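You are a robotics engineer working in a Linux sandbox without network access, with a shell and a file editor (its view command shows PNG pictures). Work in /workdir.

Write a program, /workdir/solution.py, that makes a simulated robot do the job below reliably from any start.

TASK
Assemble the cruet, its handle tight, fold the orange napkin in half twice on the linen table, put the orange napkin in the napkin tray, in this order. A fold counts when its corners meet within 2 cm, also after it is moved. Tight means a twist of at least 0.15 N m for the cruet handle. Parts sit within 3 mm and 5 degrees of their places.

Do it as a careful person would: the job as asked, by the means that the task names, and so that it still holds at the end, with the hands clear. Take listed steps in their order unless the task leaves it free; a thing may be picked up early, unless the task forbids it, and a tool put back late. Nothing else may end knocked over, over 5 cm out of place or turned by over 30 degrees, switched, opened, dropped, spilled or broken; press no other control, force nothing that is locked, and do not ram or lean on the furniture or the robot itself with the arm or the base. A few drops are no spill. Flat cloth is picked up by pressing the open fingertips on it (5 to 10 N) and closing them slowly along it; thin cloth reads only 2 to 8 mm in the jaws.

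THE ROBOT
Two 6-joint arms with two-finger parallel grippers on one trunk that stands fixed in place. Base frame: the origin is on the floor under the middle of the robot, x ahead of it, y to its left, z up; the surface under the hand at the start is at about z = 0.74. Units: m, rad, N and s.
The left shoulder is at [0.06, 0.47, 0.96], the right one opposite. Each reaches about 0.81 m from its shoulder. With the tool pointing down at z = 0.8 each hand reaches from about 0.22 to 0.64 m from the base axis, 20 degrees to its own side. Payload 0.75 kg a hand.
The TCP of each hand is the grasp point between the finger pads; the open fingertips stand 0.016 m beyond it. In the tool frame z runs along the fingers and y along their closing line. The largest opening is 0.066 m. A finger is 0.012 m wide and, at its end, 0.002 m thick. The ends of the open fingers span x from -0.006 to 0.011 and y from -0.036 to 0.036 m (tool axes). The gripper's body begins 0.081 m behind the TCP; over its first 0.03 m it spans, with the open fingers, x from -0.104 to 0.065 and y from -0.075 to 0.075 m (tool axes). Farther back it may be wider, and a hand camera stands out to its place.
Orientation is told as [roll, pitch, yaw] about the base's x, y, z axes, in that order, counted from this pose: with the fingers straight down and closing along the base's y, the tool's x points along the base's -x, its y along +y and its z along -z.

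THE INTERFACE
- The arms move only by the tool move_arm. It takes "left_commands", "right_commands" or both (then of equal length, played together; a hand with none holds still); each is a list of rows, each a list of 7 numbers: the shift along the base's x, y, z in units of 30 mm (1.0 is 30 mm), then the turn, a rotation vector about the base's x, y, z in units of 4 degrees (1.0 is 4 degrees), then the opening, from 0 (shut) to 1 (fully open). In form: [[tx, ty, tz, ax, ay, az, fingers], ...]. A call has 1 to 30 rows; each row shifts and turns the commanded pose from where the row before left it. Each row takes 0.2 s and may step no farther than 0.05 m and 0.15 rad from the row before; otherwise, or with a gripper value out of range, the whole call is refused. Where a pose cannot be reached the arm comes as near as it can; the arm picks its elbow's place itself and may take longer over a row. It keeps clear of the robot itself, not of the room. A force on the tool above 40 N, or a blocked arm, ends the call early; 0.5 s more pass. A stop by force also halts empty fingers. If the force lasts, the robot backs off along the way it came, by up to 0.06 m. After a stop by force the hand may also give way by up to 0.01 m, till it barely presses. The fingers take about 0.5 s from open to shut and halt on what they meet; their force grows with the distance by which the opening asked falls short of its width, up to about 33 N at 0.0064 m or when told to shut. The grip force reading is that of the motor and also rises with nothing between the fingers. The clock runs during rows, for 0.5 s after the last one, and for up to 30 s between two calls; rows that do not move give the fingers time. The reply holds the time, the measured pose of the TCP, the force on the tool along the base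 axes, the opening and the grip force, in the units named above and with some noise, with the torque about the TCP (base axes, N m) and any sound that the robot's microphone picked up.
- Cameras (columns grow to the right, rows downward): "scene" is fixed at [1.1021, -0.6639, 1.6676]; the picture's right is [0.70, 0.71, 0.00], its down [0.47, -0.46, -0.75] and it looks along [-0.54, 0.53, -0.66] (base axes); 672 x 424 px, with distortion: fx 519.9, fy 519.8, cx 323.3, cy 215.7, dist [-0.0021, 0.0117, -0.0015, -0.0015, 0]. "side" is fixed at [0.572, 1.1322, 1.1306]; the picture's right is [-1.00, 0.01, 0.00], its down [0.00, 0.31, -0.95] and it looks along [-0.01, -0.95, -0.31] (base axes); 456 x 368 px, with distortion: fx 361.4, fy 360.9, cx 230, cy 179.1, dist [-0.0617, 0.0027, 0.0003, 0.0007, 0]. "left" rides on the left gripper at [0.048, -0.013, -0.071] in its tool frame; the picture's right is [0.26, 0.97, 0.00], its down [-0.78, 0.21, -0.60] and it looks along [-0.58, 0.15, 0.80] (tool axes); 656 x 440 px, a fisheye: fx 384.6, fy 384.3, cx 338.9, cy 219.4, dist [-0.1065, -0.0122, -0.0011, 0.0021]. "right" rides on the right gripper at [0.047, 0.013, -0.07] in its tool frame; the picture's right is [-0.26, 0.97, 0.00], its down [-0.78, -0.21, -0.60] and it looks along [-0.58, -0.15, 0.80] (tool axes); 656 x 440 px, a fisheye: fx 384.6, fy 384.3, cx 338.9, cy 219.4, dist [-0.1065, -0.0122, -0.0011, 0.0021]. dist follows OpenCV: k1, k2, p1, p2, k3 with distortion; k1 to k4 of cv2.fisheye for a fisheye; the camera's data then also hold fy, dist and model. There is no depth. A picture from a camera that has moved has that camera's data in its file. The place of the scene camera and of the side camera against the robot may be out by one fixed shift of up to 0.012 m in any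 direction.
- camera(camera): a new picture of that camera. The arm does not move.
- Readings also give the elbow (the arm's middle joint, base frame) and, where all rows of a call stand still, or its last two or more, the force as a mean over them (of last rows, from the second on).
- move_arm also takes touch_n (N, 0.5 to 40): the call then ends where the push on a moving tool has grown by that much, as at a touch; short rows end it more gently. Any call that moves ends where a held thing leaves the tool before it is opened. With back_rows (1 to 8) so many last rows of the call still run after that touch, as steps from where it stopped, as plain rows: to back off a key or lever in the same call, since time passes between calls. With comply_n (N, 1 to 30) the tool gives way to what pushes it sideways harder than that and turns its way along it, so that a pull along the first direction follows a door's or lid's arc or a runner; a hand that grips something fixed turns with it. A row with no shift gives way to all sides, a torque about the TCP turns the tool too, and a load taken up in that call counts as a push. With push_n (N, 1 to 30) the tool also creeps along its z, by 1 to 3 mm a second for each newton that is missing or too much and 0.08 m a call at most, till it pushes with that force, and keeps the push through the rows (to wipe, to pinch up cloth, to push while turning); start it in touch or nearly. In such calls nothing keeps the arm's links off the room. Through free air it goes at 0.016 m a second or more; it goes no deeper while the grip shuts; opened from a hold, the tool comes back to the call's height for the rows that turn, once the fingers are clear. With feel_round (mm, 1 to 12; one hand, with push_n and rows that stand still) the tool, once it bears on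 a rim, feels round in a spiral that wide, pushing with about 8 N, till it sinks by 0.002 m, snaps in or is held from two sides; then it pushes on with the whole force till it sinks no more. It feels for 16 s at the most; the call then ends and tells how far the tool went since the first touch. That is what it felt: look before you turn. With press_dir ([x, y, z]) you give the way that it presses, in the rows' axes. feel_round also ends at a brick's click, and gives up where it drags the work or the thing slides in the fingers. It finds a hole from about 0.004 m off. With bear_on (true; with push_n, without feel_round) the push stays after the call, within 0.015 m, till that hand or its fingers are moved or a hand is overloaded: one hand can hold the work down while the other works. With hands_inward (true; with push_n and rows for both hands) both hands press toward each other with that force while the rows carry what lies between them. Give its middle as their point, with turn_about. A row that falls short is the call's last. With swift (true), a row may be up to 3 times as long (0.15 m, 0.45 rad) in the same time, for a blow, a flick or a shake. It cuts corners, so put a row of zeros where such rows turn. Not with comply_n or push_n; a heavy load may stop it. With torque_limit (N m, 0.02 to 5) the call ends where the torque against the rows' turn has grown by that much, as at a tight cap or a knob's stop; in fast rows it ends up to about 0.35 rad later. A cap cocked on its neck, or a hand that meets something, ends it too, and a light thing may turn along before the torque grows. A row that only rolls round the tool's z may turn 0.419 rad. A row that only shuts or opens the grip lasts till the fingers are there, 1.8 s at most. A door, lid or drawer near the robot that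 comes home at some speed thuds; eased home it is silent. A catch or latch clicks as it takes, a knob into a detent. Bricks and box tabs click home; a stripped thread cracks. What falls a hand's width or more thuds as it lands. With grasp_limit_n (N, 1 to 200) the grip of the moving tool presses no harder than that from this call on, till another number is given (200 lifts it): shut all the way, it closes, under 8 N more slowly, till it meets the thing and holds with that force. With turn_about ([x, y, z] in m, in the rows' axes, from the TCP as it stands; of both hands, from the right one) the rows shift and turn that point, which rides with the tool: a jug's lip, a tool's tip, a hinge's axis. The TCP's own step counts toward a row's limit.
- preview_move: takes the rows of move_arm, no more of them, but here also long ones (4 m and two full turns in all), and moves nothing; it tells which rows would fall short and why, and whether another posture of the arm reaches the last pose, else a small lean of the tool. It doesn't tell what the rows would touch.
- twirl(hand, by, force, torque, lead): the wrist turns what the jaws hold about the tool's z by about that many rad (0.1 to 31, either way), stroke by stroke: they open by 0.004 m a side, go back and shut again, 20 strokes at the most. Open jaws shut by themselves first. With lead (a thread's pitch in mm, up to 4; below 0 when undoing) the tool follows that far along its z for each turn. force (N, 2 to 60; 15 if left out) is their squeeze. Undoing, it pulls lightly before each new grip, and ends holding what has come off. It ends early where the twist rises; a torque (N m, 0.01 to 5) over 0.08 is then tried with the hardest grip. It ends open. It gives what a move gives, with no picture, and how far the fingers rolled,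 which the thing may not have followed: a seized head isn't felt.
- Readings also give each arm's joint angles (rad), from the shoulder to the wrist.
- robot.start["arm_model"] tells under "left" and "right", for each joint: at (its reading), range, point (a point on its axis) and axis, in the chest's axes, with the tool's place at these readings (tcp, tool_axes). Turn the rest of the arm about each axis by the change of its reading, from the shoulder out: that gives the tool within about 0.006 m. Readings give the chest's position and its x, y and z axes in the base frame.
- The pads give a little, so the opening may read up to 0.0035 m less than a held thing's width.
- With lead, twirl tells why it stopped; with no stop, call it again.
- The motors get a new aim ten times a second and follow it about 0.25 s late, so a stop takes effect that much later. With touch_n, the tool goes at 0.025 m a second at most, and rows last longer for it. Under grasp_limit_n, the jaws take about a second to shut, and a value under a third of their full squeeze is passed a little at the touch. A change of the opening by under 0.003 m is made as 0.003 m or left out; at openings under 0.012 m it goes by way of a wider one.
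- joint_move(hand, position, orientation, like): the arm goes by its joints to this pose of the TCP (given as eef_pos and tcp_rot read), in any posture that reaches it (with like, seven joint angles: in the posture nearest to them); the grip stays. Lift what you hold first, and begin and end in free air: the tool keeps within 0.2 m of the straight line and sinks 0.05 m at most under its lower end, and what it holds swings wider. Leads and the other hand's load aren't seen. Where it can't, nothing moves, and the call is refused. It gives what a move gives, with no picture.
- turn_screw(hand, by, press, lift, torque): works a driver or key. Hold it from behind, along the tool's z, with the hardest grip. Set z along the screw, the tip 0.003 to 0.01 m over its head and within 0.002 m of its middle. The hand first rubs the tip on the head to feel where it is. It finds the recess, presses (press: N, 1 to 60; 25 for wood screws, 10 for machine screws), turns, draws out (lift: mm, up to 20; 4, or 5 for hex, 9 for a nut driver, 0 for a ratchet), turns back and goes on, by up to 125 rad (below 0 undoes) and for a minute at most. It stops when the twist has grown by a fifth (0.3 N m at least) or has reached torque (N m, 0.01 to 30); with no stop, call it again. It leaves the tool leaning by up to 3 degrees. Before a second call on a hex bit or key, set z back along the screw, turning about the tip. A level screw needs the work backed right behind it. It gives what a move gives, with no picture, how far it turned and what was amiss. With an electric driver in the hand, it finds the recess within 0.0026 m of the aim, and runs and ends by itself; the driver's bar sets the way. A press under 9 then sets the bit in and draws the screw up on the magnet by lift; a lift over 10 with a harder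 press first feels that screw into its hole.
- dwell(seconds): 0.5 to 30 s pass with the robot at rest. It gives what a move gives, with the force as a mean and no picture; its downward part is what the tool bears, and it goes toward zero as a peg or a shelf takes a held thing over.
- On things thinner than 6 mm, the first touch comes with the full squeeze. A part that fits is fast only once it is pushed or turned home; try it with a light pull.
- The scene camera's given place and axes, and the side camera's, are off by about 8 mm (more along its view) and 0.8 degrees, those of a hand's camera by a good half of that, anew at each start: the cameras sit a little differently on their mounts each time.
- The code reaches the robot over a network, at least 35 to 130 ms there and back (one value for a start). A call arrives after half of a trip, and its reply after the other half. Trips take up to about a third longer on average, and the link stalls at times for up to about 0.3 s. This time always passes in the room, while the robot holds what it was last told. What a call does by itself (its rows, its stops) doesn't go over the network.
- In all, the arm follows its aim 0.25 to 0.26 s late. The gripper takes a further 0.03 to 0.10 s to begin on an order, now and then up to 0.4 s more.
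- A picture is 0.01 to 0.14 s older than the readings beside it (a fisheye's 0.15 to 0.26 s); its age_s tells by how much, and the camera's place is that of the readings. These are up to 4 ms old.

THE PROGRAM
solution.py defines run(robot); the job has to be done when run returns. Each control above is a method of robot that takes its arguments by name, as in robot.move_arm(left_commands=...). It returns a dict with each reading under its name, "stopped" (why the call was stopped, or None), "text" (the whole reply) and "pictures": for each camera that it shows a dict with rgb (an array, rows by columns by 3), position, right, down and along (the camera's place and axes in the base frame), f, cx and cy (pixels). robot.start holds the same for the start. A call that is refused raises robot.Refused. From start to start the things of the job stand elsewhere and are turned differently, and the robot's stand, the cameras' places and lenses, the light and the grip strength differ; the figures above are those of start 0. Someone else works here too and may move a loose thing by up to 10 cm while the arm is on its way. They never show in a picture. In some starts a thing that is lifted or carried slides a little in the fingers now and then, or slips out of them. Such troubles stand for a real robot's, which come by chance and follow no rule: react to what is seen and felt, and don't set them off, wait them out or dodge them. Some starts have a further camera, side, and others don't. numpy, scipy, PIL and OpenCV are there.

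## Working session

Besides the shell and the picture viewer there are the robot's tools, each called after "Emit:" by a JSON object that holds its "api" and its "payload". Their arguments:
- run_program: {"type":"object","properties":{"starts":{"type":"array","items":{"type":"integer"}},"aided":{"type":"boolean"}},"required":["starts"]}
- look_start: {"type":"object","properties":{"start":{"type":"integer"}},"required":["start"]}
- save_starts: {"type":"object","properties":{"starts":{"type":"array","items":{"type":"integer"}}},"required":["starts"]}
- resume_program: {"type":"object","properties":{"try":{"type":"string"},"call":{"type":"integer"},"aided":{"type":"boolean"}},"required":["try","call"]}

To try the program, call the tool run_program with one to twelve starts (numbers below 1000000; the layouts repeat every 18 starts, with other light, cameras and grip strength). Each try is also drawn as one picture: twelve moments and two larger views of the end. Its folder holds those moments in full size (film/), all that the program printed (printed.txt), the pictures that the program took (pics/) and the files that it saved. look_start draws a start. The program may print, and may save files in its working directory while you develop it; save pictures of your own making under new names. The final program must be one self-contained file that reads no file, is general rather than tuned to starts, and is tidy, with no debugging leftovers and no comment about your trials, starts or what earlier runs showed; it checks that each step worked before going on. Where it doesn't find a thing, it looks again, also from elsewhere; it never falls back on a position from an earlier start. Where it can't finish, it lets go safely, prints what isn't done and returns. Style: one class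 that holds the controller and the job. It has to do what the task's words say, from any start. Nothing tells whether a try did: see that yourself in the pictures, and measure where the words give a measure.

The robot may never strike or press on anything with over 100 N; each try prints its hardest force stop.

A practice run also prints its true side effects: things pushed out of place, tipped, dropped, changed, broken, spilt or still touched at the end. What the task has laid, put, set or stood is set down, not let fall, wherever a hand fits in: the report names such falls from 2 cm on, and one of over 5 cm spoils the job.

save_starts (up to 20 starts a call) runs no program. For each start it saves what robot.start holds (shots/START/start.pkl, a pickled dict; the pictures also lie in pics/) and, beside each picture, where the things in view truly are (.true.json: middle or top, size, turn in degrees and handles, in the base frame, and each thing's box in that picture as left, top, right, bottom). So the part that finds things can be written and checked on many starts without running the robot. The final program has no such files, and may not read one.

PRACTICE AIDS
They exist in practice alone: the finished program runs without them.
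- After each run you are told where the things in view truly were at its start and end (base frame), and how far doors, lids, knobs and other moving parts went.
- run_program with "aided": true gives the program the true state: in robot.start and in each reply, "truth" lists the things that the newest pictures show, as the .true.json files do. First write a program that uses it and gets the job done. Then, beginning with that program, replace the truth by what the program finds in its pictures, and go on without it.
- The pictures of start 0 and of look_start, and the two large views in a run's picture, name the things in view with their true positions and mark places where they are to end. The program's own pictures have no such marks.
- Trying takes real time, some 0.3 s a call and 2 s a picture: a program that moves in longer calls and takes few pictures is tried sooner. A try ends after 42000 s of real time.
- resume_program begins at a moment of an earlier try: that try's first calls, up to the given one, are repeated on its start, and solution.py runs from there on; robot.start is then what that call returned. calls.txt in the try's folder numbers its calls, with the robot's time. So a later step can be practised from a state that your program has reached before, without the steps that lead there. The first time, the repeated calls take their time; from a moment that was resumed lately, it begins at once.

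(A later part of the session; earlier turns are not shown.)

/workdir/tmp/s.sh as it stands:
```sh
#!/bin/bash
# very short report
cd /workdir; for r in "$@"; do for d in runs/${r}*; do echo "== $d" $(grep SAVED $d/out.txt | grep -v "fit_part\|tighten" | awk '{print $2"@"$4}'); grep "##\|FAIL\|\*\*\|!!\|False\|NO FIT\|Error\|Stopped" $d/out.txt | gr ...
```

```bash
cd /workdir && cat src/10_head.py src/30_control.py; cat dev/n4.py
```

```text
"""Assemble the cruet, fold the orange napkin twice and lay it in the napkin tray."""
import re
from types import SimpleNamespace as Record

import cv2
import numpy as np
from scipy.optimize import least_squares
from scipy.spatial.transform import Rotation

HANDS = ("left", "right")
UP = np.array([0.0, 0.0, 1.0])
UPRIGHT = np.eye(3)
FINGERS_DOWN = np.diag([-1.0, 1.0, -1.0])
JOINTS = [0, 1, 3, 4, 5, 6]           # the readings that belong to real joints
OPENING = 0.066
TIP = 0.016                           # fingertips beyond the TCP
TIPS = np.array([0.0033, 0, TIP])     # their middle, in the tool frame
TABLE_Z = 0.74
TRAY_Z = TABLE_Z + 0.004              # floor of the cruet tray
CLOTH_Z = TABLE_Z + 0.001
SIDE = {"left": 1, "right": -1}

# A joint rests off its aim by its sag and its friction; both grow with gravity's lever (m).
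SAG = np.array([0.0, 0.026, 0.018, 0.063, 0.040, 0.0])
FRICTION = np.array([0.0045, 0.001, 0.0, 0.0033, 0.0024, 0.0057])
FRICTION_BY_LEVER = np.array([0.0, 0.0154, 0.028, 0.058, 0.018, 0.0])

# How far an arm may be from its model (joints, shift, base tilt, turn of its camera), and the scene camera.
ARM_DOUBT = np.r_[np.radians([1.2, 0.5, 0.5, 3, 3, 3]), [0.004] * 3, np.radians([0.3, 0.3, 0.4, 0.4, 0.4])]
SCENE_DOUBT = np.r_[[0.01] * 3, [0.012] * 3]

# How far a thing's place (3) and turn (3) may be from where it is expected.
ROUGH = [0.02, 0.02, 0.01, 0.06, 0.06, 0.2]
STANDING = [0.01, 0.01, 0.0015, 0.002, 0.002, 0.1]
GRIPPED = [0.005, 0.001, 0.005, 0.004, 0.04, 0.001]

# Merits of a match between a shape and a picture.
LIKELY, SURE = 0.45, 0.6
NO_MATCH = Record(merit=0.0)

# Straight edges of a finger's silhouette and two convex blocks that cover it:
# tool frame, y counted outward from the pad.
FINGER_EDGES = np.array([[(15.48, 17.39, -20), (8.2, 1.69, 16)],
                         [(7.5, 0.07, 15.86), (-1, 0.07, 15.86)],
                         [(-1.62, 0.07, 15.86), (-15.74, 3.94, -25)]]) / 1000
FINGER_BLOCKS = np.array([
    [(8.5, 0, 16), (-2, 0, 16), (8.5, 2, 16), (-2, 2, 16),
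     (20, 5, -42), (20, 28, -42), (-22, 5, -42), (-22, 28, -42)],
    [(-22, 5, -42), (-22, 30, -42), (28, 6, -45), (28, 32, -45),
     (28, 7, -64), (28, 32, -64), (-32, 8, -70), (-32, 45, -70)]]) / 1000


def turned_shape(solids, circles, rims=()):
    """A thing made of upright tubes (x, y, inner r, outer r, z0, z1) with circular edges (x, y, r, z)."""
    return Record(solids=np.array(solids) / 1000, circles=np.array([*rims, *circles]) / 1000, rims=len(rims))


def pot_shape(r):
    return turned_shape([(0, 0, 0, r, 0, 46), (0, 0, 0, 0.8 * r, 52, 58)],
                        [(0, 0, 0.8 * r, 58), (0, 0, 0.8 * r, 52), (0, 0, r, 46), (0, 0, r, 1.3)])


# grip_z: height of the fingertips on the part; seat: its place on the stand (m).
PARTS = {
    "column": Record(shape=turned_shape([(0, 0, 0, 10.3, 0, 55)], [(0, 0, 10.3, 55), (0, 0, 3.1, 55), (0, 0, 10.3, 0)]),
                     radius=0.0103, height=0.055, grip_z=0.02, seat=np.array([0, 0, 0.012]), colour="brown"),
    "handle": Record(shape=turned_shape([(0, 0, 0, 12.5, 20, 35.7), (0, 0, 0, 11, 0, 10.5), (0, 0, 0, 9, 36, 39)],
                                        [(0, 0, 12.5, 35.7), (0, 0, 12.5, 20), (0, 0, 11, 10.5), (0, 0, 11, 0)]),
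                     radius=0.0125, height=0.041, grip_z=0.007, seat=np.array([0, 0, 0.067]), colour="gold"),
    "mustard": Record(shape=pot_shape(23.9), radius=0.024, height=0.062, grip_z=0.02,
                      seat=np.array([-0.0333, -0.0333, 0.012]), colour="gold"),
    "oregano": Record(shape=pot_shape(18.4), radius=0.0185, height=0.062, grip_z=0.02,
                      seat=np.array([-0.0333, 0.0333, 0.012]), colour="green"),
    "pepper": Record(shape=pot_shape(20.9), radius=0.021, height=0.062, grip_z=0.02,
                     seat=np.array([0.0333, 0.0333, 0.012]), colour="black"),
    "salt": Record(shape=pot_shape(16), radius=0.016, height=0.062, grip_z=0.02,
                   seat=np.array([0.0333, -0.0333, 0.012]), colour="white"),
}
POTS = ("mustard", "oregano", "pepper", "salt")
RINGS = [(*PARTS[name].seat[:2] * 1000, PARTS[name].radius * 1000 + 4) for name in POTS]
RING_Z = 0.024
ROD_Z = 0.078
THREAD_Z = 0.070
CLEAR_Z = TRAY_Z + ROD_Z + 0.013      # above all of the cruet but its fitted handle
STAND_RADIUS = 0.0764
STROKE = 4.4                          # of the wrist when it screws the handle on
TIGHT = 0.25                          # twist to reach, with a margin for the noise of its reading
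STAND = turned_shape(
    [(0, 0, 0, 76.4, 9, 12), (0, 0, 0, 2.8, 12, 76)] + [(x, y, r - 3.5, r, 12, 24) for x, y, r in RINGS],
    [(0, 0, 76.4, 12.3)] + [(x, y, r - inset, z) for x, y, r in RINGS for inset, z in ((3.5, 24), (0, 12.3), (3.5, 12))],
    [(x, y, r, 24) for x, y, r in RINGS])
BRASS = np.array([0.3, 0.7, -0.8])    # colour weights under which a ring's rim stands out

HALF = 0.177                          # of the napkin's side
RIM, RIM_Z = 0.23, TABLE_Z + 0.03     # the napkin tray's rim

# Where the arms reach well: the middle of the open napkin's near hem and of the folded one's, each facing
# into the cloth, and the point to which the strip's end is drawn before it is turned over.
OPEN_HEM = Record(origin=np.array([0.352, -0.01, CLOTH_Z]), yaw=0.0)
FOLDED_HEM = Record(origin=np.array([0.456, -0.1, CLOTH_Z]), yaw=0.94)
FAR_END = Record(origin=np.array([0.48, -0.05, CLOTH_Z]), yaw=-0.25)
RAISED_CORNER = np.array([0.395, -0.115, TABLE_Z + 0.16])
STRIP = 0.168

# How the napkin lies after no, one and two folds.
SPREAD = Record(name="open", size=(2 * HALF, 2 * HALF), yaw=OPEN_HEM.yaw)
HALVED = Record(name="folded in half", size=(2 * HALF, HALF), yaw=FOLDED_HEM.yaw - np.pi / 2)
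QUARTERED = Record(name="folded twice", size=(HALF, HALF), yaw=FAR_END.yaw)
CREEP = (-0.0055, -0.007, 0.009)


def under(slant, rolls, gap=0.03, opening=0.06, height=0.003, grip=(0.025, 0.024), swivel=0.0, lean=0.0,
          pitch=0.78, spin=0.0):
    """A way to slip the lower finger under a raised hem.

    slant: of the hand to the hem; rolls: of the hand as it enters and as it grips; gap: from the raised point;
    height: of the lower finger's tip; grip: how far from the corner's two edges; swivel: further slant for the grip;
    lean: of the hand as it looks for the corner; pitch, spin: of the tool."""
    return Record(**locals())


UNDER_PLEAT = under(0.25, (0.5, 0.0), opening=0.055)
UNDER_CORNER = under(0.3, (0.6, 0.0), gap=0.078, opening=OPENING, height=0.005)
UNDER_FOLD = under(0.5, (0.4, 0.0), grip=(0.022, 0.024), swivel=0.65)
UNDER_PAIR = under(0.35, (0.55, 0.55), grip=(0.022, 0.024), lean=0.35, pitch=0.7, spin=np.pi)
UNDER_SIDE = under(0.0, (0.35, 0.0), opening=0.055, grip=(0.028, 0.085), spin=np.pi)

# Paths of the fingertips (ahead, height, pitch and the left hand's roll), with a look before each new leg.
LAYING = (((0.01, 0.32), (0.065, 0.285), (0.16, 0.19, 0.1)),
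          ((0.175, 0.128, 0.2), (0.125, 0.09, 0.5), (0.065, 0.035, 0.4, 0.1)),
          ((0.029, 0.012, 0.15, 0.1),))
FLIPPING = (((-0.205, 0.17, -0.15),),
            ((-0.168, 0.158, -0.35), (-0.1, 0.092, -0.5), (-0.07, 0.06, -0.5)),
            ((-0.038, 0.022, -0.55), (-0.024, 0.006, -0.55)))
CARRYING = ((-0.17, 0.085, 0.7), (-0.06, 0.08, 0.7), (0.02, 0.05, 0.6), (0.05, 0.014, 0.3))


class Unfinished(Exception):
    """A step that could not be done."""


class Missed(Unfinished):
    """A try at the napkin that failed and may be made again."""


class Job:
    """The controller of both arms and the steps of the job."""

    def __init__(self, robot):
        self.robot = robot
        self.reading = robot.start
        self.arms = {hand: self.arm_record(hand) for hand in HANDS}
        self.stand = None             # pose of the cruet stand
        self.places = {}              # foot of each part where it was last seen
        self.handled = set()          # the parts that have been in the hand
        self.seated = set()           # the parts that are on the stand
        self.sightings = []           # views with the pixels of landmarks in them
        self.marks = {}               # where each landmark lies
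        self.scene_error = np.zeros(6)
        self.held = None              # pose of the part in the right hand, in the tool frame
        self.napkin = None            # its outline where it was last seen
        self.taken = {}               # the pose in which each hand last shut on the napkin
        self.span = 0.0               # between the fingertips that hold the napkin's hem
        self.grips = {}               # how each hand holds its corner

    # ---- Arms ----

    def arm_record(self, hand):
        start = self.robot.start
        model, chest = start["arm_model"][hand], np.array(start["chest position"])
        chain = Record(rest=np.array(model["at"])[JOINTS], points=np.array(model["point"])[JOINTS] + chest,
                       axes=unit(np.array(model["axis"])[JOINTS]), tcp=np.array(model["tcp"]) + chest,
                       tool=turn(turn_vector(np.array(model["tool_axes"]).T)))
        arm = Record(read=chain, true=chain, skew=np.zeros(3), senses=np.zeros(6), aim=self.read_pose(hand),
                     opening=OPENING, ranges=np.array(model["range"])[JOINTS])
        picture = start["pictures"][hand]
        tcp, tool = arm.aim
        arm.mount = (tool.T @ (picture["position"] - tcp), tool.T @ self.camera_axes(picture))
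        return arm

    def read_pose(self, hand):
        return (np.array(self.reading[hand + "_eef_pos"]),
                Rotation.from_euler("xyz", self.reading[hand + "_tcp_rot"]).as_matrix() @ FINGERS_DOWN)

    def angles(self, hand):
        return inverse(self.arms[hand].read, self.read_pose(hand), np.array(self.reading[hand + "_joint angles"])[JOINTS])

    def pose(self, hand):
        """Where the tool truly is."""
        return forward(self.arms[hand].true, self.angles(hand))[:2]

    def tips(self, hand):
        place, tool = self.pose(hand)
        return place + tool @ TIPS

    def reaches(self, hand, pose):
        arm = self.arms[hand]
        if overreach(arm.true, pose, 0.98).any():
            return False
        angles = inverse(arm.true, pose, self.angles(hand))
        return np.minimum(angles - arm.ranges[:, 0], arm.ranges[:, 1] - angles).min() > 0.025

    def tips_at(self, hand, place, tool, axis=None):
        """The pose with the fingertips at a place; to reach it the tool leans about an axis, or its closing line."""
        axis = tool[:, 1] if axis is None else axis
        tools = [turn(lean * axis) @ tool for lean in sorted(np.arange(-35, 36) * 0.04, key=abs)]
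        poses = [(place - leaning @ TIPS, leaning) for leaning in tools if leaning[2, 2] < -0.7]
        return next((pose for pose in poses if self.reaches(hand, pose)),
                    min(poses, key=lambda pose: norm(overreach(self.arms[hand].true, pose, 0.9))))

    def width(self, hand):
        return self.reading[hand + "_grip_width"]

    def upward_force(self, hand):
        return self.reading.get(hand + "_mean force", self.reading[hand + "_wrist_force"])[2]

    def send(self, aims, **options):
        """Play commanded poses, one a row, in as many calls as it takes; returns why it stopped early, if it did."""
        for first in range(0, max(map(len, aims.values())), 30):
            stopped = self.play({hand: poses[first:first + 30] for hand, poses in aims.items()}, **options)
            if stopped:
                return stopped
        return None

    def play(self, aims, openings=(), **options):
        """One call of move_arm, keeping track of the pose and the opening that each hand is left aiming at."""
        passed = {hand: [self.arms[hand].aim] for hand in aims}
        for hand, poses in aims.items():
            arm, rows = self.arms[hand], []
            for row, (place, tool) in enumerate(poses):
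                arm.opening = openings[row] if row < len(openings) else arm.opening
                shift, spin = place - arm.aim[0], turn_vector(tool @ arm.aim[1].T)
                shift, spin = shift / max(1, norm(shift) / 0.049), spin / max(1, norm(spin) / 0.148)
                rows.append([*map(float, shift / 0.03), *map(float, spin / np.radians(4)), float(arm.opening / OPENING)])
                arm.aim = arm.aim[0] + shift, turn(spin) @ arm.aim[1]
                passed[hand].append(arm.aim)
            options[hand + "_commands"] = rows
        self.reading = self.robot.move_arm(**options)
        stopped = self.reading["stopped"] or "".join(self.reading["text"].partition("out of reach")[1:]).split("\n")[0]
        for hand in aims if stopped else ():
            arm, (place, tool) = self.arms[hand], self.read_pose(hand)
            if "row's line" in stopped or not self.reading["stopped"]:
                row = int(re.search(r"rows? (\d+)", stopped)[1])
                start, end = passed[hand][row - 1:row + 1]
                way = unit(end[0] - start[0]) * (norm(end[0] - start[0]) > 1e-6)
                arm.aim = end[0] + way * ((place - end[0]) @ way), end[1]
            else:
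                arm.aim = place, tool
        return stopped

    def follow(self, paths, rest=1, **options):
        """Lead the hands through true poses, one a row, with their joints' sag and friction made up for."""
        aims = {}
        for hand, path in paths.items():
            arm, angles, aims[hand] = self.arms[hand], self.angles(hand), []
            for pose in path:
                wanted = inverse(arm.true, pose, angles)
                arm.senses = np.clip(arm.senses + (wanted - angles) / 0.001, -1, 1)
                angles = wanted
                led = np.clip(angles + joint_lead(arm.read, angles, arm.senses), *(arm.ranges + [0.025, -0.025]).T)
                aims[hand].append(forward(arm.read, led)[:2])
            aims[hand] += aims[hand][-1:] * rest
        return self.send(aims, **options)

    def move(self, *goals, step=0.025, **options):
        """Move in straight lines through goals, each a dict of a true pose for every hand that takes part."""
        paths = {hand: [self.pose(hand)] for hand in goals[0]}
        for goal in goals:
            count = max(max(norm(goal[hand][0] - path[-1][0]) / step,
                            norm(turn_vector(goal[hand][1] @ path[-1][1].T)) / 0.11) for hand, path in paths.items())
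            for hand, path in paths.items():
                path += between(path[-1], goal[hand], int(count) + 1)
        return self.follow({hand: path[1:] for hand, path in paths.items()}, **options)

    def settle(self, hand, pose, point, within=0.0006):
        """Come down on a pose in the same way again and again, aiming off by the last miss of a point of the tool."""
        arm, (place, axes) = self.arms[hand], pose
        angles = inverse(arm.true, pose, self.angles(hand))
        arm.senses = np.where(inverse(arm.true, (place - 0.01 * UP, axes), angles) < angles, -1.0, 1.0)
        for attempt in range(8):
            angles = inverse(arm.true, (place, axes), angles)
            back = angles + joint_lead(arm.read, angles, -arm.senses) - 0.006 * arm.senses
            ahead = angles + joint_lead(arm.read, angles, arm.senses)
            self.send({hand: [forward(arm.read, back + (ahead - back) * t)[:2] for t in (0, 0, 0.6, 0.85, 1, 1)]})
            tcp, tool = self.pose(hand)
            miss = pose[0] - tcp + (pose[1] - tool) @ point
            if norm(miss * [1, 1, 0.3]) < within + 0.00005 * attempt:
                break
            place = place + miss / min(attempt + 1.3, 3)

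    def lower(self, hand, depth, step=0.002, **options):
        """Shift the aim truly straight down, so that the joints keep their lead."""
        arm = self.arms[hand]
        aim = inverse(arm.read, arm.aim, self.angles(hand))
        tcp, tool = forward(arm.true, aim)[:2]
        path = between((tcp, tool), (tcp - depth * UP, tool), min(int(abs(depth) / step) + 1, 29))
        return self.send({hand: [forward(arm.read, inverse(arm.true, pose, aim))[:2] for pose in path + path[-1:]]},
                         **options)

    def roll(self, hand, angle, step, **options):
        """Turn the wrist alone, clockwise as the tool sees it."""
        place, tool = self.arms[hand].aim
        turns = np.linspace(0, angle, int(abs(angle) / step) + 2)[1:]
        return self.send({hand: [(place, tool @ turn(UP * a)) for a in turns]}, **options)

    def relax(self, hand):
        """Take the lead for friction out of the aim, so that the arm stays put when shaken."""
        arm, angles = self.arms[hand], self.angles(hand)
        arm.senses = np.zeros(6)
        self.send({hand: [forward(arm.read, angles + joint_lead(arm.read, angles, arm.senses))[:2]]})

    def stay(self, hands, rows, **options):
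        return self.send({hand: [self.arms[hand].aim] * rows for hand in hands}, **options)

    def set_opening(self, hands, opening, rows=3, **options):
        for hand in hands:
            self.arms[hand].opening = min(opening, OPENING)
        return self.stay(hands, rows, **options)

    def reset_aim(self, hand):
        """In free air, give the arm an absolute aim, so that the commanded pose is known exactly."""
        place, tool = self.read_pose(hand)
        place = place + 0.01 * UP
        try:
            self.reading = self.robot.joint_move(hand=hand, position=place.tolist(),
                                                 orientation=list(self.reading[hand + "_tcp_rot"]),
                                                 like=list(self.reading[hand + "_joint angles"]))
        except self.robot.Refused:
            return
        self.arms[hand].aim = place, tool

    # ---- Cameras ----

    @staticmethod
    def camera_axes(picture):
        return turn(turn_vector(np.array([picture["right"], picture["down"], picture["along"]]).T))

    def look(self, camera):
        """A new picture with its camera's true pose and a mask of the pixels that show the room."""
        picture = self.robot.camera(camera=camera)["pictures"][camera]
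        rgb = np.asarray(picture["rgb"], np.float32)
        view = Record(camera=camera, rgb=rgb, image=cv2.GaussianBlur(255 * (rgb / 255) ** 0.75, (0, 0), 0.7),
                      focal=np.array([picture["f"], picture.get("fy", picture["f"])]),
                      centre=np.array([picture["cx"], picture["cy"]]), dist=np.array(picture.get("dist", [0.0] * 5)),
                      fisheye=picture.get("model") == "fisheye",
                      given=(np.array(picture["position"]), self.camera_axes(picture)))
        free = np.zeros(rgb.shape[:2], np.float32)
        free[1:-1, 1:-1] = 1
        if camera in HANDS:
            view.angles = self.angles(camera)
            view.place, view.axes = self.arms[camera].mount
            for side in (-1, 1):
                for block in (FINGER_BLOCKS + [0, self.width(camera) / 2, 0]) * [1, side, 1]:
                    cloud = np.linspace(block[:, None], block[None], 6).reshape(-1, 3)
                    cv2.fillConvexPoly(free, cv2.convexHull(project(view, cloud).astype(np.int32)), 0)
        view.free = cv2.erode(free, np.ones((7, 7)))
        return self.located(view)

    def located(self, view):
        """The view with its camera's pose as the calibration now has it."""
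        if view.camera in HANDS:
            arm = self.arms[view.camera]
            tcp, tool = forward(arm.true, view.angles)[:2]
            skewed = tool @ turn(arm.skew)
            view.place, view.axes = tcp + TIP * tool[:, 2] + skewed @ (arm.mount[0] - TIP * UP), skewed @ arm.mount[1]
        else:
            view.place, view.axes = view.given[0] + self.scene_error[:3], turn(self.scene_error[3:]) @ view.given[1]
        return view

    def calibrate_camera(self, hand):
        """Find the hand camera's place on the tool from the dark fingers' edges; returns the share that fits."""
        arm, view = self.arms[hand], self.look(hand)
        view.place, view.axes = arm.mount
        points, tangents = [], []
        for side in (-1, 1):
            for start, end in (FINGER_EDGES + [0, self.width(hand) / 2, 0]) * [1, side, 1]:
                points.append(np.linspace(start, end, 22)[1:-1])
                tangents.append(np.tile((end - start) * side, (20, 1)))
        points, tangents = np.vstack(points), np.vstack(tangents)
        normals = edge_normals(view, points, tangents)[1]
        ticks = np.arange(-0.016, 0.0161, 0.001)
        shifts = np.stack(np.meshgrid(ticks, ticks[4:-4], ticks), -1).reshape(-1, 1, 3)
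        pixels = project(view, points[::3] - shifts)
        light = np.log(cv2.GaussianBlur(view.rgb.max(2), (0, 0), 1.5) + 20)
        contrast = sample(light, pixels + 4 * normals[::3]) - sample(light, pixels - 4 * normals[::3])
        shift = shifts[np.clip(contrast, -0.8, 0.8).sum(1).argmax(), 0]
        for reach in (6, 3, 2):
            pixels, normals = edge_normals(view, points - shift, tangents)
            offsets, strength = find_edges(view.image, pixels, normals, reach, np.full((len(pixels), 3), -0.5))
            targets, good = pixels + normals * offsets[:, None], strength > 10
            fit = least_squares(lambda s: ((project(view, points - s) - targets) * normals).sum(1) * good, shift,
                                loss="soft_l1", f_scale=0.4, x_scale=0.001)
            shift = fit.x
        share = np.mean(good & (np.abs(fit.fun) < 1.2))
        if share > 0.6:
            arm.mount = arm.mount[0] + shift, arm.mount[1]
        return share

    def note_marks(self, view, marks):
        """Keep the pixels at which a view shows landmarks."""
        if marks:
            self.marks.update(marks)
            self.sightings.append((view, list(marks), project(view, list(marks.values()))))

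    def calibrate_arms(self):
        """Fit the arms' and cameras' errors to all landmarks seen; returns the share of sightings that agree."""
        doubt, names = np.r_[ARM_DOUBT, ARM_DOUBT, SCENE_DOUBT], list(self.marks)

        def misses(values):
            *arm_errors, self.scene_error = np.split(values[:len(doubt)] * doubt, [len(ARM_DOUBT), -6])
            for arm, errors in zip(self.arms.values(), arm_errors):
                arm.true, arm.skew = with_errors(arm.read, errors), errors[-3:]
            for name, place in zip(names, values[len(doubt):].reshape(-1, 2) / 100):
                self.marks[name] = at_height(place, self.marks[name][2])
            return np.concatenate([(project(self.located(view), [self.marks[name] for name in seen]) - pixels).ravel()
                                   for view, seen, pixels in self.sightings])

        def costs(values, scale):
            miss = misses(values)
            return np.r_[2 * np.sign(miss) * scale * np.sqrt(np.log1p((miss / scale) ** 2)), values[:len(doubt)]]

        values = np.r_[np.zeros(len(doubt)), np.ravel([self.marks[name][:2] for name in names]) * 100]
        for scale in (20.0, 1.5):
            values = least_squares(costs, values, args=(scale,), max_nfev=25).x
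        return np.mean(np.abs(misses(values)) < 2)

"""tracing on top of the napkin pipeline"""
from tr import *
import os,job
del Exp.tips
def variant():
    n=int(open('/workdir/tmp/variant').read()); open('/workdir/tmp/variant','w').write(str(n+1)); return n
def i(v): return str(np.round(np.array(v)*1e3).astype(int).tolist()).replace(', ',',')
def rel(f,p): return (p-at_height(f.origin,0))@turn(UP*f.yaw)
_fit=job.fit_edges
class N4(Trace):
    grips={}; stage=0; limit=.035; busy=('orange napkin',)
    def __init__(j,robot,state=None):
        super().__init__(robot,state)
        for h in HANDS: j.arms[h].ranges=np.array([[-3.054,3.054],[-1.815,1.2217],[.035,3.107],[-3.054,3.054],[-1.83,2.199],[-3.054,3.054]])
        def fit(views,frame,path,*a):
            r=_fit(views,frame,path,*a); C=j.T(False)[0]
            if not r: print(f'[{j.robot.n}] NO FIT',i(rel(frame,C))); return r
            K=np.array(path)[1:-1]; Q=rel(r,C)
            print(f'[{j.robot.n}] fit {r.merit:.2f} moved',i(rel(frame,r.origin)[:2]),i(r.yaw-frame.yaw),'true',*[f'{k}'+i(Q[k,:2]-p) for p in K for k in range(4) if norm(Q[k]-[*p,0])<.03]); j.frame=r
            return r
        job.fit_edges=fit
    def watch(j):
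        j.busy=tuple(set(j.busy)|{'orange napkin'}); super().watch()
    def T(j,new=True):
        if new: j.robot.camera(camera='scene')
        t=j.robot.true('orange napkin')
        return (np.array(t['own_corners'])-UP*.74,t['top_z']-.74) if t else (np.zeros((4,3)),0)
    def W(j): return 'w'+i([j.width(h)*10 for h in HANDS])
    def state(j,l,yaw=None,new=True):
        C,top=j.T(new); M=turn(UP*(j.frame.yaw if yaw is None else yaw))[:,:2]
        pairs=((0,3),(1,2)) if j.stage<2 else ((3,2),(0,2),(1,2),(0,3),(0,1),(3,1)); g=max(norm(C[a]-C[b]) for a,b in pairs)
        print(f'[{j.robot.n}] ##',l,*[f'{a}-{b}'+i((C[a]-C[b])@M) for a,b in pairs[:3]],'z',i(C[:,2]),'gap',i(g),'top',i(top))
        return g
    def C(j,l,*cams):
        j.pics(*cams); C,top=j.T(); print(f'[{j.robot.n}]',l,i(C),j.W(),*[h[0]+i(j.tips(h)-UP*.74) for h in HANDS]); return C+UP*.74
    def held_at(j,hand,new=False):
        C=j.T(new)[0]+UP*.74; return hand[0]+' '+' '.join(f'{k}'+i((C[k]-j.tips(hand))@j.pose(hand)[1]) for k in range(4) if norm(C[k]-j.tips(hand))<.07 and C[k,2]>.746)
    def find_napkin(j,*a,**k):
        n=super().find_napkin(*a,**k); C=j.T(False)[0]
        print(f'[{j.robot.n}] found',i(n.corners[:,:2]),'size',i(n.size),'yaw',round(n.yaw,2),'fill',round(n.area/n.size.prod(),2),'err',i([e for e in (norm((C-c)[:,:2]).min() for c in n.corners) if e<.06])); return n
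    def find_tray(j):
        t=super().find_tray(); T=j.robot.true('napkin tray'); print(f'[{j.robot.n}] tray',round(t.merit,2),i(t.origin),round(np.degrees(t.yaw)),T and (i(T['centre']),T['yaw'])); return t
    def shut_on_lower_finger(j,h,corner,style):
        C=j.T(False)[0]; Q=rel(corner,C)
        print(f'[{j.robot.n}] margin',i(j.grips[h].margin),'moved',i(rel(corner,j.frame.origin)[1]),'tip',i(rel(corner,j.tips(h)-UP*.74-(j.width(h)/2+.002)*upper_side(j.pose(h)[1]))),*[f'{k}'+i(Q[k]) for k in range(4) if norm(Q[k])<.07]); return super().shut_on_lower_finger(h,corner,style)
    def shut(j,h,*a):
        super().shut(h,*a); print(f'[{j.robot.n}] shut',j.W(),j.held_at(h,True))
    def set_down(j):
        print(f'[{j.robot.n}] FAIL set_down',sys.exc_info()[1]); super().set_down()
    def check_unmoved(j,hands):
        P=j.napkin.points[None,::5]; V=[]; look=j.look; j.look=lambda c:V.append(look(c)) or V[-1]
        try: super().check_unmoved(hands)
        finally: del j.look; v=sum(cloth_votes(x,P)/norm(P-x.place) for x in V); print(f'[{j.robot.n}] unmoved {np.mean(v<0):.3f} {np.mean(v>0):.2f}')
    def first_fold(j): j.save('cruet'); super().first_fold()
    def take_fold(j,*a):
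        j.args=a; j.save('pair'); super().take_fold(*a)
    def take_hem(j,hem):
        j.hem=hem; j.save('take'); return super().take_hem(hem)
    def hang(j):
        j.save('two'); super().hang(); print('span',i(j.span),j.W(),j.held_at('left',True),j.held_at('right')); j.save('hang')
    def drop_flaps(j,poses,*a):
        j.T(); print(f'[{j.robot.n}] drop',j.W(),*[j.held_at(h)+' at'+i(rel(j.frame,j.tips(h))-UP*.74) for h in poses],i(rel(j.frame,j.T(False)[0])[1:3]) if j.stage==1 else ''); super().drop_flaps(poses,*a)
    def lay_folded(j,*a):
        r=super().lay_folded(*a); j.stage=1; j.state('fold1'); j.save('fold1'); return r
    def flip_end(j,*a):
        j.args=a; j.save('held2'); r=super().flip_end(*a); j.stage=2; j.state(f'fold2 span {j.span:.3f}'); j.save('fold2'); return r
    def top_view(j):
        c=j.robot.true('orange napkin')['centre']; j.set_opening(HANDS,.066,1)
        j.move({'left':j.holding('left',np.array([c[0]-.06,c[1]+.07,.92]),pointing_down(-.9)),'right':j.holding('right',np.array([.3,-.24,.97]),pointing_down(.9))},step=.04); j.pics('left'); print('TOP',j.robot.n)
    def scoop(j,*a):
        super().scoop(*a)
        if j.stage==2: j.state('held3',new=False)
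    def lay_in_tray(j,*a):
        j.state('held4'); j.args=a; j.save('held4')
        super().lay_in_tray(*a); j.move({'left':viewpoint(at_height(a[1].origin,TABLE_Z),.2,0,.06)}); j.pics('left'); j.state('tray',0); print(j.robot.true('napkin tray')['centre'],i(np.array(j.robot.true('orange napkin')['corners'])-a[1].origin))
```

```bash
cd /workdir && cat dev/tr.py; HEAD=40 SKIP='!!' tmp/s.sh 143_start29 143_start20; ls runs | tail -8
```

```text
"""Exp with a trace of the job's steps (out.txt) and of true movements of things"""
from exp import *
import job,traceback,time
FULL=dict(column='cruet column',handle='cruet handle',mustard='mustard pot',oregano='oregano pot',pepper='pepper pot',salt='salt pot',stand='cruet stand')
def mm(v): return '('+' '.join(f'{x*1000:.1f}' for x in v)+')'
def short(x):
    if isinstance(x,(bool,np.bool_,str,int)) or x is None: return str(x)[:70]
    if isinstance(x,(float,np.floating)): return f'{x:.3f}'
    if isinstance(x,np.ndarray) and x.shape==(3,): return mm(x)
    if isinstance(x,Record) and hasattr(x,'support'): return f'fit{mm(x.place)} s{x.support:.2f} n{x.count} c{getattr(x,"colour",0):.2f}'
    return ''
class Trace(Exp):
    last={}; depth=0
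    def rel(s,n):
        a,b=s.robot.true(FULL[n]),s.robot.true(FULL['stand'])
        if not(a and b): return ''
        f=lambda t:at_height(t['centre'],t['foot_top_z'][0])
        return f"true{mm(f(a)-f(b)-turn(UP*np.radians(b['yaw']+90))@PARTS[n].seat)} tilt{a['tilt']}"
    def watch(s):
        for t in s.robot.truth or []:
            if 'centre' in t:
                c=np.array(t['centre']); o=s.last.get(t['name'])
                if o is None or norm(c-o[0])>.012 or abs(t.get('tilt',0)-o[1])>4:
                    if o is not None and (t['name'] not in s.busy or abs(t.get('tilt',0)-o[1])>4): print(f'  !! [{s.robot.n}]',t['name'],mm(o[0]),'->',mm(c),t.get('yaw'),'tilt',t.get('tilt'))
                    s.last[t['name']]=c,t.get('tilt',0)
    busy=()
    def play(s,*a,**k):
        r=super().play(*a,**k)
        extra=[x for x in s.reading['text'].split('\n') if not x.startswith(('left_','right_','chest','t:','left joints allow','right joints allow','stop'))]
        if r or extra: print(f'  ** [{s.robot.n}]',(r or '')[:110],*extra)
        s.watch(); return r
    def look(s,c):
        v=super().look(c); s.watch(); return v
    def search_part(s,*a):
        s.lastfit=super().search_part(*a); return s.lastfit
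def traced(name,extra=None,save=False):
    def f(s,*a,**k):
        n0=s.robot.n
        if save: s.save(f'{name}{n0}')
        if name=='insert': s.busy=(FULL[a[0]],)
        r=getattr(super(Trace,s),name)(*a,**k)
        if name=='sits': s.busy=()
        print(f'[{n0}-{s.robot.n}]',name,*filter(None,map(short,a)),'->',short(r),extra(s,*a) if extra else ''); return r
    setattr(Trace,name,f)
traced('pick',lambda s,n:f'w{s.width("right")} {short(s.lastfit)}'); traced('insert',lambda s,n:mm(s.held_pose()[0]-s.seat(n))); traced('put_back'); traced('wiggle'); traced('take_stock')
traced('sight_held',lambda s,v,n:f'held{mm(s.held[0])} pitch{np.degrees(s.held[1][0,2]):.1f} seen{mm(s.held_pose()[0]-s.seat(n))} {s.rel(n)}')
traced('sits',lambda s,n:f'seen{mm(s.places[n]-s.seat(n))} {s.rel(n)}')
traced('is_down'); traced('twist'); traced('tighten',lambda s:(s.look('right') and 0,s.rel('handle'),[(t['centre'],t['yaw']) for t in map(s.robot.true,('cruet handle','cruet stand')) if t]),save=True)
traced('fit_part',save=True)
== runs/143_start29 cruet@212
Stopped because the napkin is not seen to lie open. Not done: the napkin's first fold, its second fold, putting it in th
[249] FAIL set_down the napkin is not seen to lie open
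== runs/143_start20 cruet@293 take@338 two@374 hang@383 fold1@396 pair@430 held2@445 fold2@466 held4@503
  ** [105] stopped in row 5 (right hand): the held thing left the tool; the commanded pose is now the measured one
[104-106] insert oregano -> False (-26 -153.4 88.9)
[109-110] sits oregano -> False seen(-24.3 -155.6 -12.4) true(-23.7 -156.3 -12) tilt0
[110-114] pick oregano -> False w0.0588 fit(489.9 -429.6 743.6) s0.78 n196 c0.00
[117-118] sits oregano -> False seen(32.5 -142.2 -12.4) true(33.3 -142.3 -12) tilt0
[396] ## fold1 0-3[25,-6] 1-2[30,-2] z [2,1,1,1] gap 30 top 5
  ** [428] OOR meet the robot's body
[466] ## fold2 span 0.149 3-2[0,6] 0-2[-8,32] 1-2[-4,29] z [3,2,1,1] gap 33 top 26
[511] ## tray 3-2[-3,2] 0-2[-4,26] 1-2[1,20] z [8,6,26,23] gap 32 top 38
142_start30
142_start34
143_start18
143_start20
143_start22
143_start27
143_start29
143_start30
```

```bash
cd /workdir && cat tmp/o.sh; for s in 29 20 22 27; do echo "=== $s"; sed -n '/SAVED.*cruet /,$p' runs/143_start$s/out.txt | grep -v "SAVED\|!!" | cut -c1-200 | head -60; done
```

```text
#!/bin/bash
cd /workdir; for r in "$@"; do for d in runs/${r}*; do echo "== $d" $(grep SAVED $d/out.txt | awk '{print $2"@"$4}'); cat $d/out.txt | sed 's/np.float64//g;s/F\[[^]]*\] //g;s/\.0\b//g' | grep -v "!!.*orange\|bread\|^SAVED\|^calib 1\|^calib 0.9" | grep -v "${SKIP:-zzzz}" | sed "s/ hand out of reach, approached as far as the arm can/ OOR/;s/out of reach, approached as far as the arm can/OOR/" | cut -c1-150; done; done
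=== 29
[218] found [[308,172],[270,-170],[630,-236],[660,122]] size [392,369] yaw -0.13 fill 0.86 err [11,10,35,23]
[223] unmoved 0.056 0.71
Stopped because the napkin is not seen to lie open. Not done: the napkin's first fold, its second fold, putting it in the napkin tray.
[249] FAIL set_down the napkin is not seen to lie open
=== 20
[299] found [[292,144],[288,-212],[636,-214],[644,128]] size [368,358] yaw -0.03 fill 0.95 err [9,7,5,7]
[304] unmoved 0.010 0.80
[318] found [[324,158],[318,-196],[664,-206],[682,148]] size [367,357] yaw -0.03 fill 0.97 err [9,8,3,9]
[323] unmoved 0.009 0.81
[338] found [[354,162],[352,-194],[700,-192],[710,154]] size [366,359] yaw -0.02 fill 0.96 err [9,6,4,8]
[341] unmoved 0.004 0.99
[352] shut w[20,144] l 
[356] fit 1.06 moved [-3,-5] -75 true 1[-1,-4]
[361] margin 23 moved 6 tip [25,26,6] 1[10,-4,24]
[362] shut w[20,16] r 1[20,4,-30]
[369] fit 1.09 moved [0,12] 0 true 0[-5,-4]
[372] margin 25 moved 0 tip [25,-26,6] 0[6,2,27]
[373] shut w[16,16] l 0[16,-6,-36]
span 322 w[16,16] l 0[10,-8,-34] r 1[13,5,-29]
[387] fit 0.60 moved [-3,-6] 8 true
[391] fit 0.53 moved [-5,-3] 24 true 3[-3,2] 2[-5,1]
[393] drop w[16,16] r 1[14,7,-29] at[27,-167,13] l 0[12,-5,-35] at[23,150,15] 
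[396] ## fold1 0-3[25,-6] 1-2[30,-2] z [2,1,1,1] gap 30 top 5
[402] found [[394,106],[300,-50],[596,-240],[702,-84]] size [371,194] yaw -0.57 fill 0.97 err [9,4]
[408] found [[394,104],[300,-50],[598,-238],[700,-82]] size [370,195] yaw -0.57 fill 0.96 err [9,7]
[410] fit 1.10 moved [-4,3] 25 true
[413] unmoved 0.005 0.99
[419] shut w[24,404] l 
[423] fit 1.13 moved [-5,-12] 0 true 0[2,23] 3[0,-5]
[426] margin 27 moved 0 tip [24,23,5] 0[7,21,22] 3[12,-8,27]
  ** [428] out of reach, approached as far as the arm can: row 6 (row 6: the arm would meet the robot's body; short by 0. right hand out of reach, approached as far as the arm can: row 6 (row 6: the a
[429] shut w[24,16] r 0[-23,0,-10] 3[-7,3,-35]
[432] drop w[24,16] l  at[12,138,40] [[354,43,1],[354,14,1]]
[438] fit 1.04 moved [-3,-7] 125 true
[443] margin 24 moved -11 tip [20,-24,6]
[444] shut w[20,16] l 
[457] fit 0.58 moved [15,-40] -70 true 1[-4,26] 2[-5,-3]
[461] fit 1.03 moved [-1,-16] 60 true 1[-2,27] 2[-3,-2]
[463] drop w[16,16] r 0[-15,-1,-16] 3[-3,0,-33] at[-22,29,8] l  at[-23,173,11] [[3,25,2],[2,-4,1]]
[466] ## fold2 span 0.149 3-2[0,6] 0-2[-8,32] 1-2[-4,29] z [3,2,1,1] gap 33 top 26
[472] found [[348,52],[324,-140],[492,-176],[528,6]] size [191,205] yaw -0.17 fill 0.91 err [3]
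[475] tray 0.75 [447,315,770] 89 ('[445,320,755]', -90.0)
[481] found [[348,52],[324,-140],[492,-176],[530,6]] size [192,204] yaw -0.2 fill 0.91 err [3]
[484] unmoved 0.027 0.97
[489] shut w[396,104] r 
[490] ## held3 3-2[0,6] 0-2[-7,32] 1-2[-3,28] z [3,2,1,1] gap 33 top 28
[495] margin 24 moved -16 tip [29,-84,7]
[496] shut w[24,104] l 
[498] drop w[24,104] r  at[-129,155,19] 
[503] ## held4 3-2[0,10] 0-2[-7,36] 1-2[-3,29] z [3,2,1,2] gap 37 top 25
[506] drop w[24,504] l  at[-152,518,14] 
[511] ## tray 3-2[-3,2] 0-2[-4,26] 1-2[1,20] z [8,6,26,23] gap 32 top 38
[0.445, 0.32, 0.755] [[-84,-110,3],[89,-106,-4],[79,81,-20],[-84,73,-25]]
[517] found [[372,396],[382,204],[552,268],[542,404]] size [186,196] yaw 0.03 fill 0.83 err [39]
The cruet is assembled and the folded napkin lies in its tray.
=== 22
[232] found [[210,122],[270,-226],[612,-164],[554,172]] size [360,355] yaw 0.16 fill 0.96 err [4,2,4,7]
[237] unmoved 0.006 0.91
[254] found [[276,154],[290,-200],[634,-184],[626,162]] size [359,360] yaw 0.02 fill 0.96 err [6,3,5,8]
[259] unmoved 0.003 0.95
[272] found [[314,166],[312,-188],[658,-190],[666,154]] size [359,360] yaw -0.01 fill 0.97 err [5,2,9,11]
[275] unmoved 0.004 1.00
[281] shut w[22,148] l 
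[285] fit 1.07 moved [-1,-3] -50 true 1[2,4]
[288] margin 28 moved 0 tip [25,23,6] 1[12,-3,21]
[289] shut w[22,14] r 1[18,4,-29]
[296] fit 1.12 moved [3,-3] 100 true 0[2,5]
[299] margin 20 moved 0 tip [23,-25,5] 0[13,6,23]
[300] shut w[14,14] l 0[21,0,-29]
span 317 w[14,14] l 0[9,4,-30] r 1[18,1,-27]
[313] fit 0.64 moved [-4,3] 20 true
[317] fit 0.48 moved [0,2] 0 true 3[7,0] 2[16,2]
[319] drop w[14,14] r 1[19,0,-28] at[27,-159,14] l 0[12,5,-29] at[23,157,15] 
[322] ## fold1 0-3[-4,-6] 1-2[-18,-4] z [1,1,1,1] gap 18 top 18
[328] found [[412,130],[320,-14],[606,-206],[714,-94]] size [384,180] yaw -0.6 fill 0.9 err [6,1]
[334] found [[414,132],[320,-14],[604,-206],[714,-92]] size [384,180] yaw -0.6 fill 0.9 err [6,1]
[336] fit 1.14 moved [0,2] 0 true
[339] unmoved 0.016 0.96
[345] shut w[25,403] l 
[349] fit 1.08 moved [-13,2] -100 true 0[3,5] 3[-1,6]
[352] margin 27 moved 0 tip [22,23,4] 0[13,0,24] 3[12,0,24]
[354] shut w[25,22] r 0[-12,-3,-26] 3[-13,0,-26]
[357] drop w[25,22] l  at[9,120,40] [[349,45,1],[343,62,1]]
[363] fit 1.05 moved [-5,-1] 75 true
[368] margin 28 moved -10 tip [22,-24,6]
[369] shut w[22,22] l 
[379] fit 0.92 moved [22,-21] -42 true 1[-3,5] 2[-6,23]
[383] fit 1.14 moved [-2,-5] 30 true 1[-3,4] 2[-6,22]
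[385] drop w[22,22] r 0[-12,-3,-26] 3[-13,-2,-27] at[-22,29,10] l  at[-22,148,11] [[2,1,3],[-1,21,0]]
[388] ## fold2 span 0.125 3-2[7,-7] 0-2[6,-9] 1-2[6,-18] z [4,2,1,7] gap 19 top 20
[394] found [[364,28],[348,-140],[518,-160],[538,-4]] size [185,177] yaw -0.13 fill 0.96 err [4]
[397] tray 0.89 [439,321,770] 89 ('[445,320,755]', -90.0)
[403] found [[364,28],[348,-140],[518,-160],[538,-4]] size [185,177] yaw -0.13 fill 0.96 err [4]
[406] unmoved 0.006 0.99
[411] shut w[396,79] r 
[412] ## held3 3-2[6,-3] 0-2[7,-8] 1-2[7,-18] z [6,2,1,6] gap 19 top 28
[417] margin 28 moved -40 tip [27,-85,7]
[418] shut w[36,25] l 
[420] drop w[36,25] r  at[-113,120,21] 
[425] ## held4 3-2[2,4] 0-2[6,-2] 1-2[7,-18] z [5,1,1,5] gap 22 top 40
[428] drop w[36,504] l  at[-167,499,16] 
[433] ## tray 3-2[1,30] 0-2[6,28] 1-2[7,12] z [9,6,6,10] gap 30 top 26
[0.445, 0.32, 0.755] [[-91,-79,-13],[82,-86,-24],[67,110,-15],[-85,94,-12]]
[439] found [[354,414],[350,238],[500,230],[516,432]] size [198,204] yaw 0.0 fill 0.88 err [22]
The cruet is assembled and the folded napkin lies in its tray.
=== 27
[227] found [[318,128],[338,-220],[688,-200],[666,142]] size [367,354] yaw 0.04 fill 0.95 err [6,3,1,5]
[232] unmoved 0.075 0.85
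[247] found [[346,142],[356,-208],[704,-186],[694,150]] size [366,356] yaw 0.01 fill 0.95 err [10,3,2,3]
[250] unmoved 0.002 1.00
[256] shut w[19,144] l 
[260] fit 1.09 moved [-1,-3] -25 true 1[0,-1]
  ** [262] stopped in row 5 (right hand): the force on the tool passed its limit at 41 N (the readings are from after the
[266] margin 24 moved -3 tip [21,26,12] 1[-1,2,1]
[267] shut w[19,0] r 
[271] fit 1.06 moved [-2,4] -50 true 1[1,-2]
[276] margin 23 moved 12 tip [17,27,6] 1[9,-1,14]
[277] shut w[19,19] r 1[20,5,-20]
[284] fit 1.24 moved [1,10] 25 true 0[-4,1]
  ** [294] stopped in row 4 (left hand): the force on the tool passed its limit at 41 N (the readings are from after the 
[294] margin 24 moved -14 tip [19,-11,2] 0[7,2,14]
[295] shut w[19,19] l 0[-6,-4,-20]
span 290 w[19,19] l 0[-4,-1,-17] r 1[14,2,-20]
[304] fit 0.28 moved [0,-7] 16 true
[308] fit 0.48 moved [0,-16] 6 true 3[-2,1] 2[1,2]
[310] drop w[19,19] r 1[15,3,-19] at[25,-141,23] l 0[-4,-1,-16] at[20,133,21] 
[313] ## fold1 0-3[8,-20] 1-2[0,14] z [18,2,1,1] gap 27 top 21
[319] found [[426,130],[336,-12],[624,-204],[724,-66]] size [366,179] yaw -0.59 fill 0.95 err [7,4]
[325] found [[426,130],[336,-12],[626,-204],[726,-74]] size [367,180] yaw -0.6 fill 0.95 err [7,5]
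[327] fit 1.09 moved [-2,2] 50 true
[330] unmoved 0.009 0.99
[334] shut w[81,396] l 
[338] fit 1.11 moved [-4,-19] 25 true 0[1,9] 3[-2,-4]
[343] margin 25 moved 9 tip [24,25,7] 0[13,10,23] 3[14,-3,25]
[345] shut w[81,19] r 0[-16,4,-23] 3[-6,5,-32]
[348] drop w[81,19] l  at[14,133,39] [[340,17,2],[354,18,1]]
[354] fit 0.76 moved [-7,-25] 150 true
[359] margin 25 moved -13 tip [23,-24,7]
[360] shut w[19,19] l 
[371] fit 0.98 moved [18,-23] -56 true 1[-16,2] 2[-4,1]
[375] fit 1.10 moved [-6,-13] -12 true 1[-15,2] 2[-2,1]
[377] drop w[22,22] r 0[-13,0,-22] 3[-4,2,-30] at[-23,32,10] l  at[-23,161,9] [[-11,0,2],[1,-1,1]]
[380] ## fold2 span 0.136 3-2[4,24] 0-2[3,29] 1-2[-12,-1] z [4,2,1,4] gap 34 top 27
[386] found [[350,38],[320,-136],[502,-166],[540,2]] size [202,184] yaw -0.15 fill 0.93 err [2]
[389] tray 0.89 [453,313,770] 89 ('[445,320,755]', -90.0)
[395] found [[350,38],[320,-134],[502,-166],[538,2]] size [202,179] yaw -0.16 fill 0.95 err [2]
[398] unmoved 0.039 0.96
[403] shut w[400,89] r 
[404] ## held3 3-2[5,24] 0-2[5,29] 1-2[-12,-1] z [4,2,1,4] gap 35 top 25
[409] margin 25 moved -27 tip [30,-86,7]
[410] shut w[30,89] l 
[412] drop w[30,89] r  at[-128,122,20] 
[417] ## held4 3-2[3,25] 0-2[4,31] 1-2[-12,-2] z [4,2,1,4] gap 36 top 46
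[420] drop w[37,503] l  at[-170,489,19] 
[425] ## tray 3-2[7,22] 0-2[12,28] 1-2[-10,1] z [9,7,6,9] gap 35 top 30
[0.445, 0.32, 0.755] [[-88,-76,-9],[77,-91,-24],[85,97,-6],[-81,100,-23]]
[431] found [[384,420],[374,236],[552,266],[566,420]] size [193,203] yaw -0.05 fill 0.88 err [19]
The cruet is assembled and the folded napkin lies in its tray.
```

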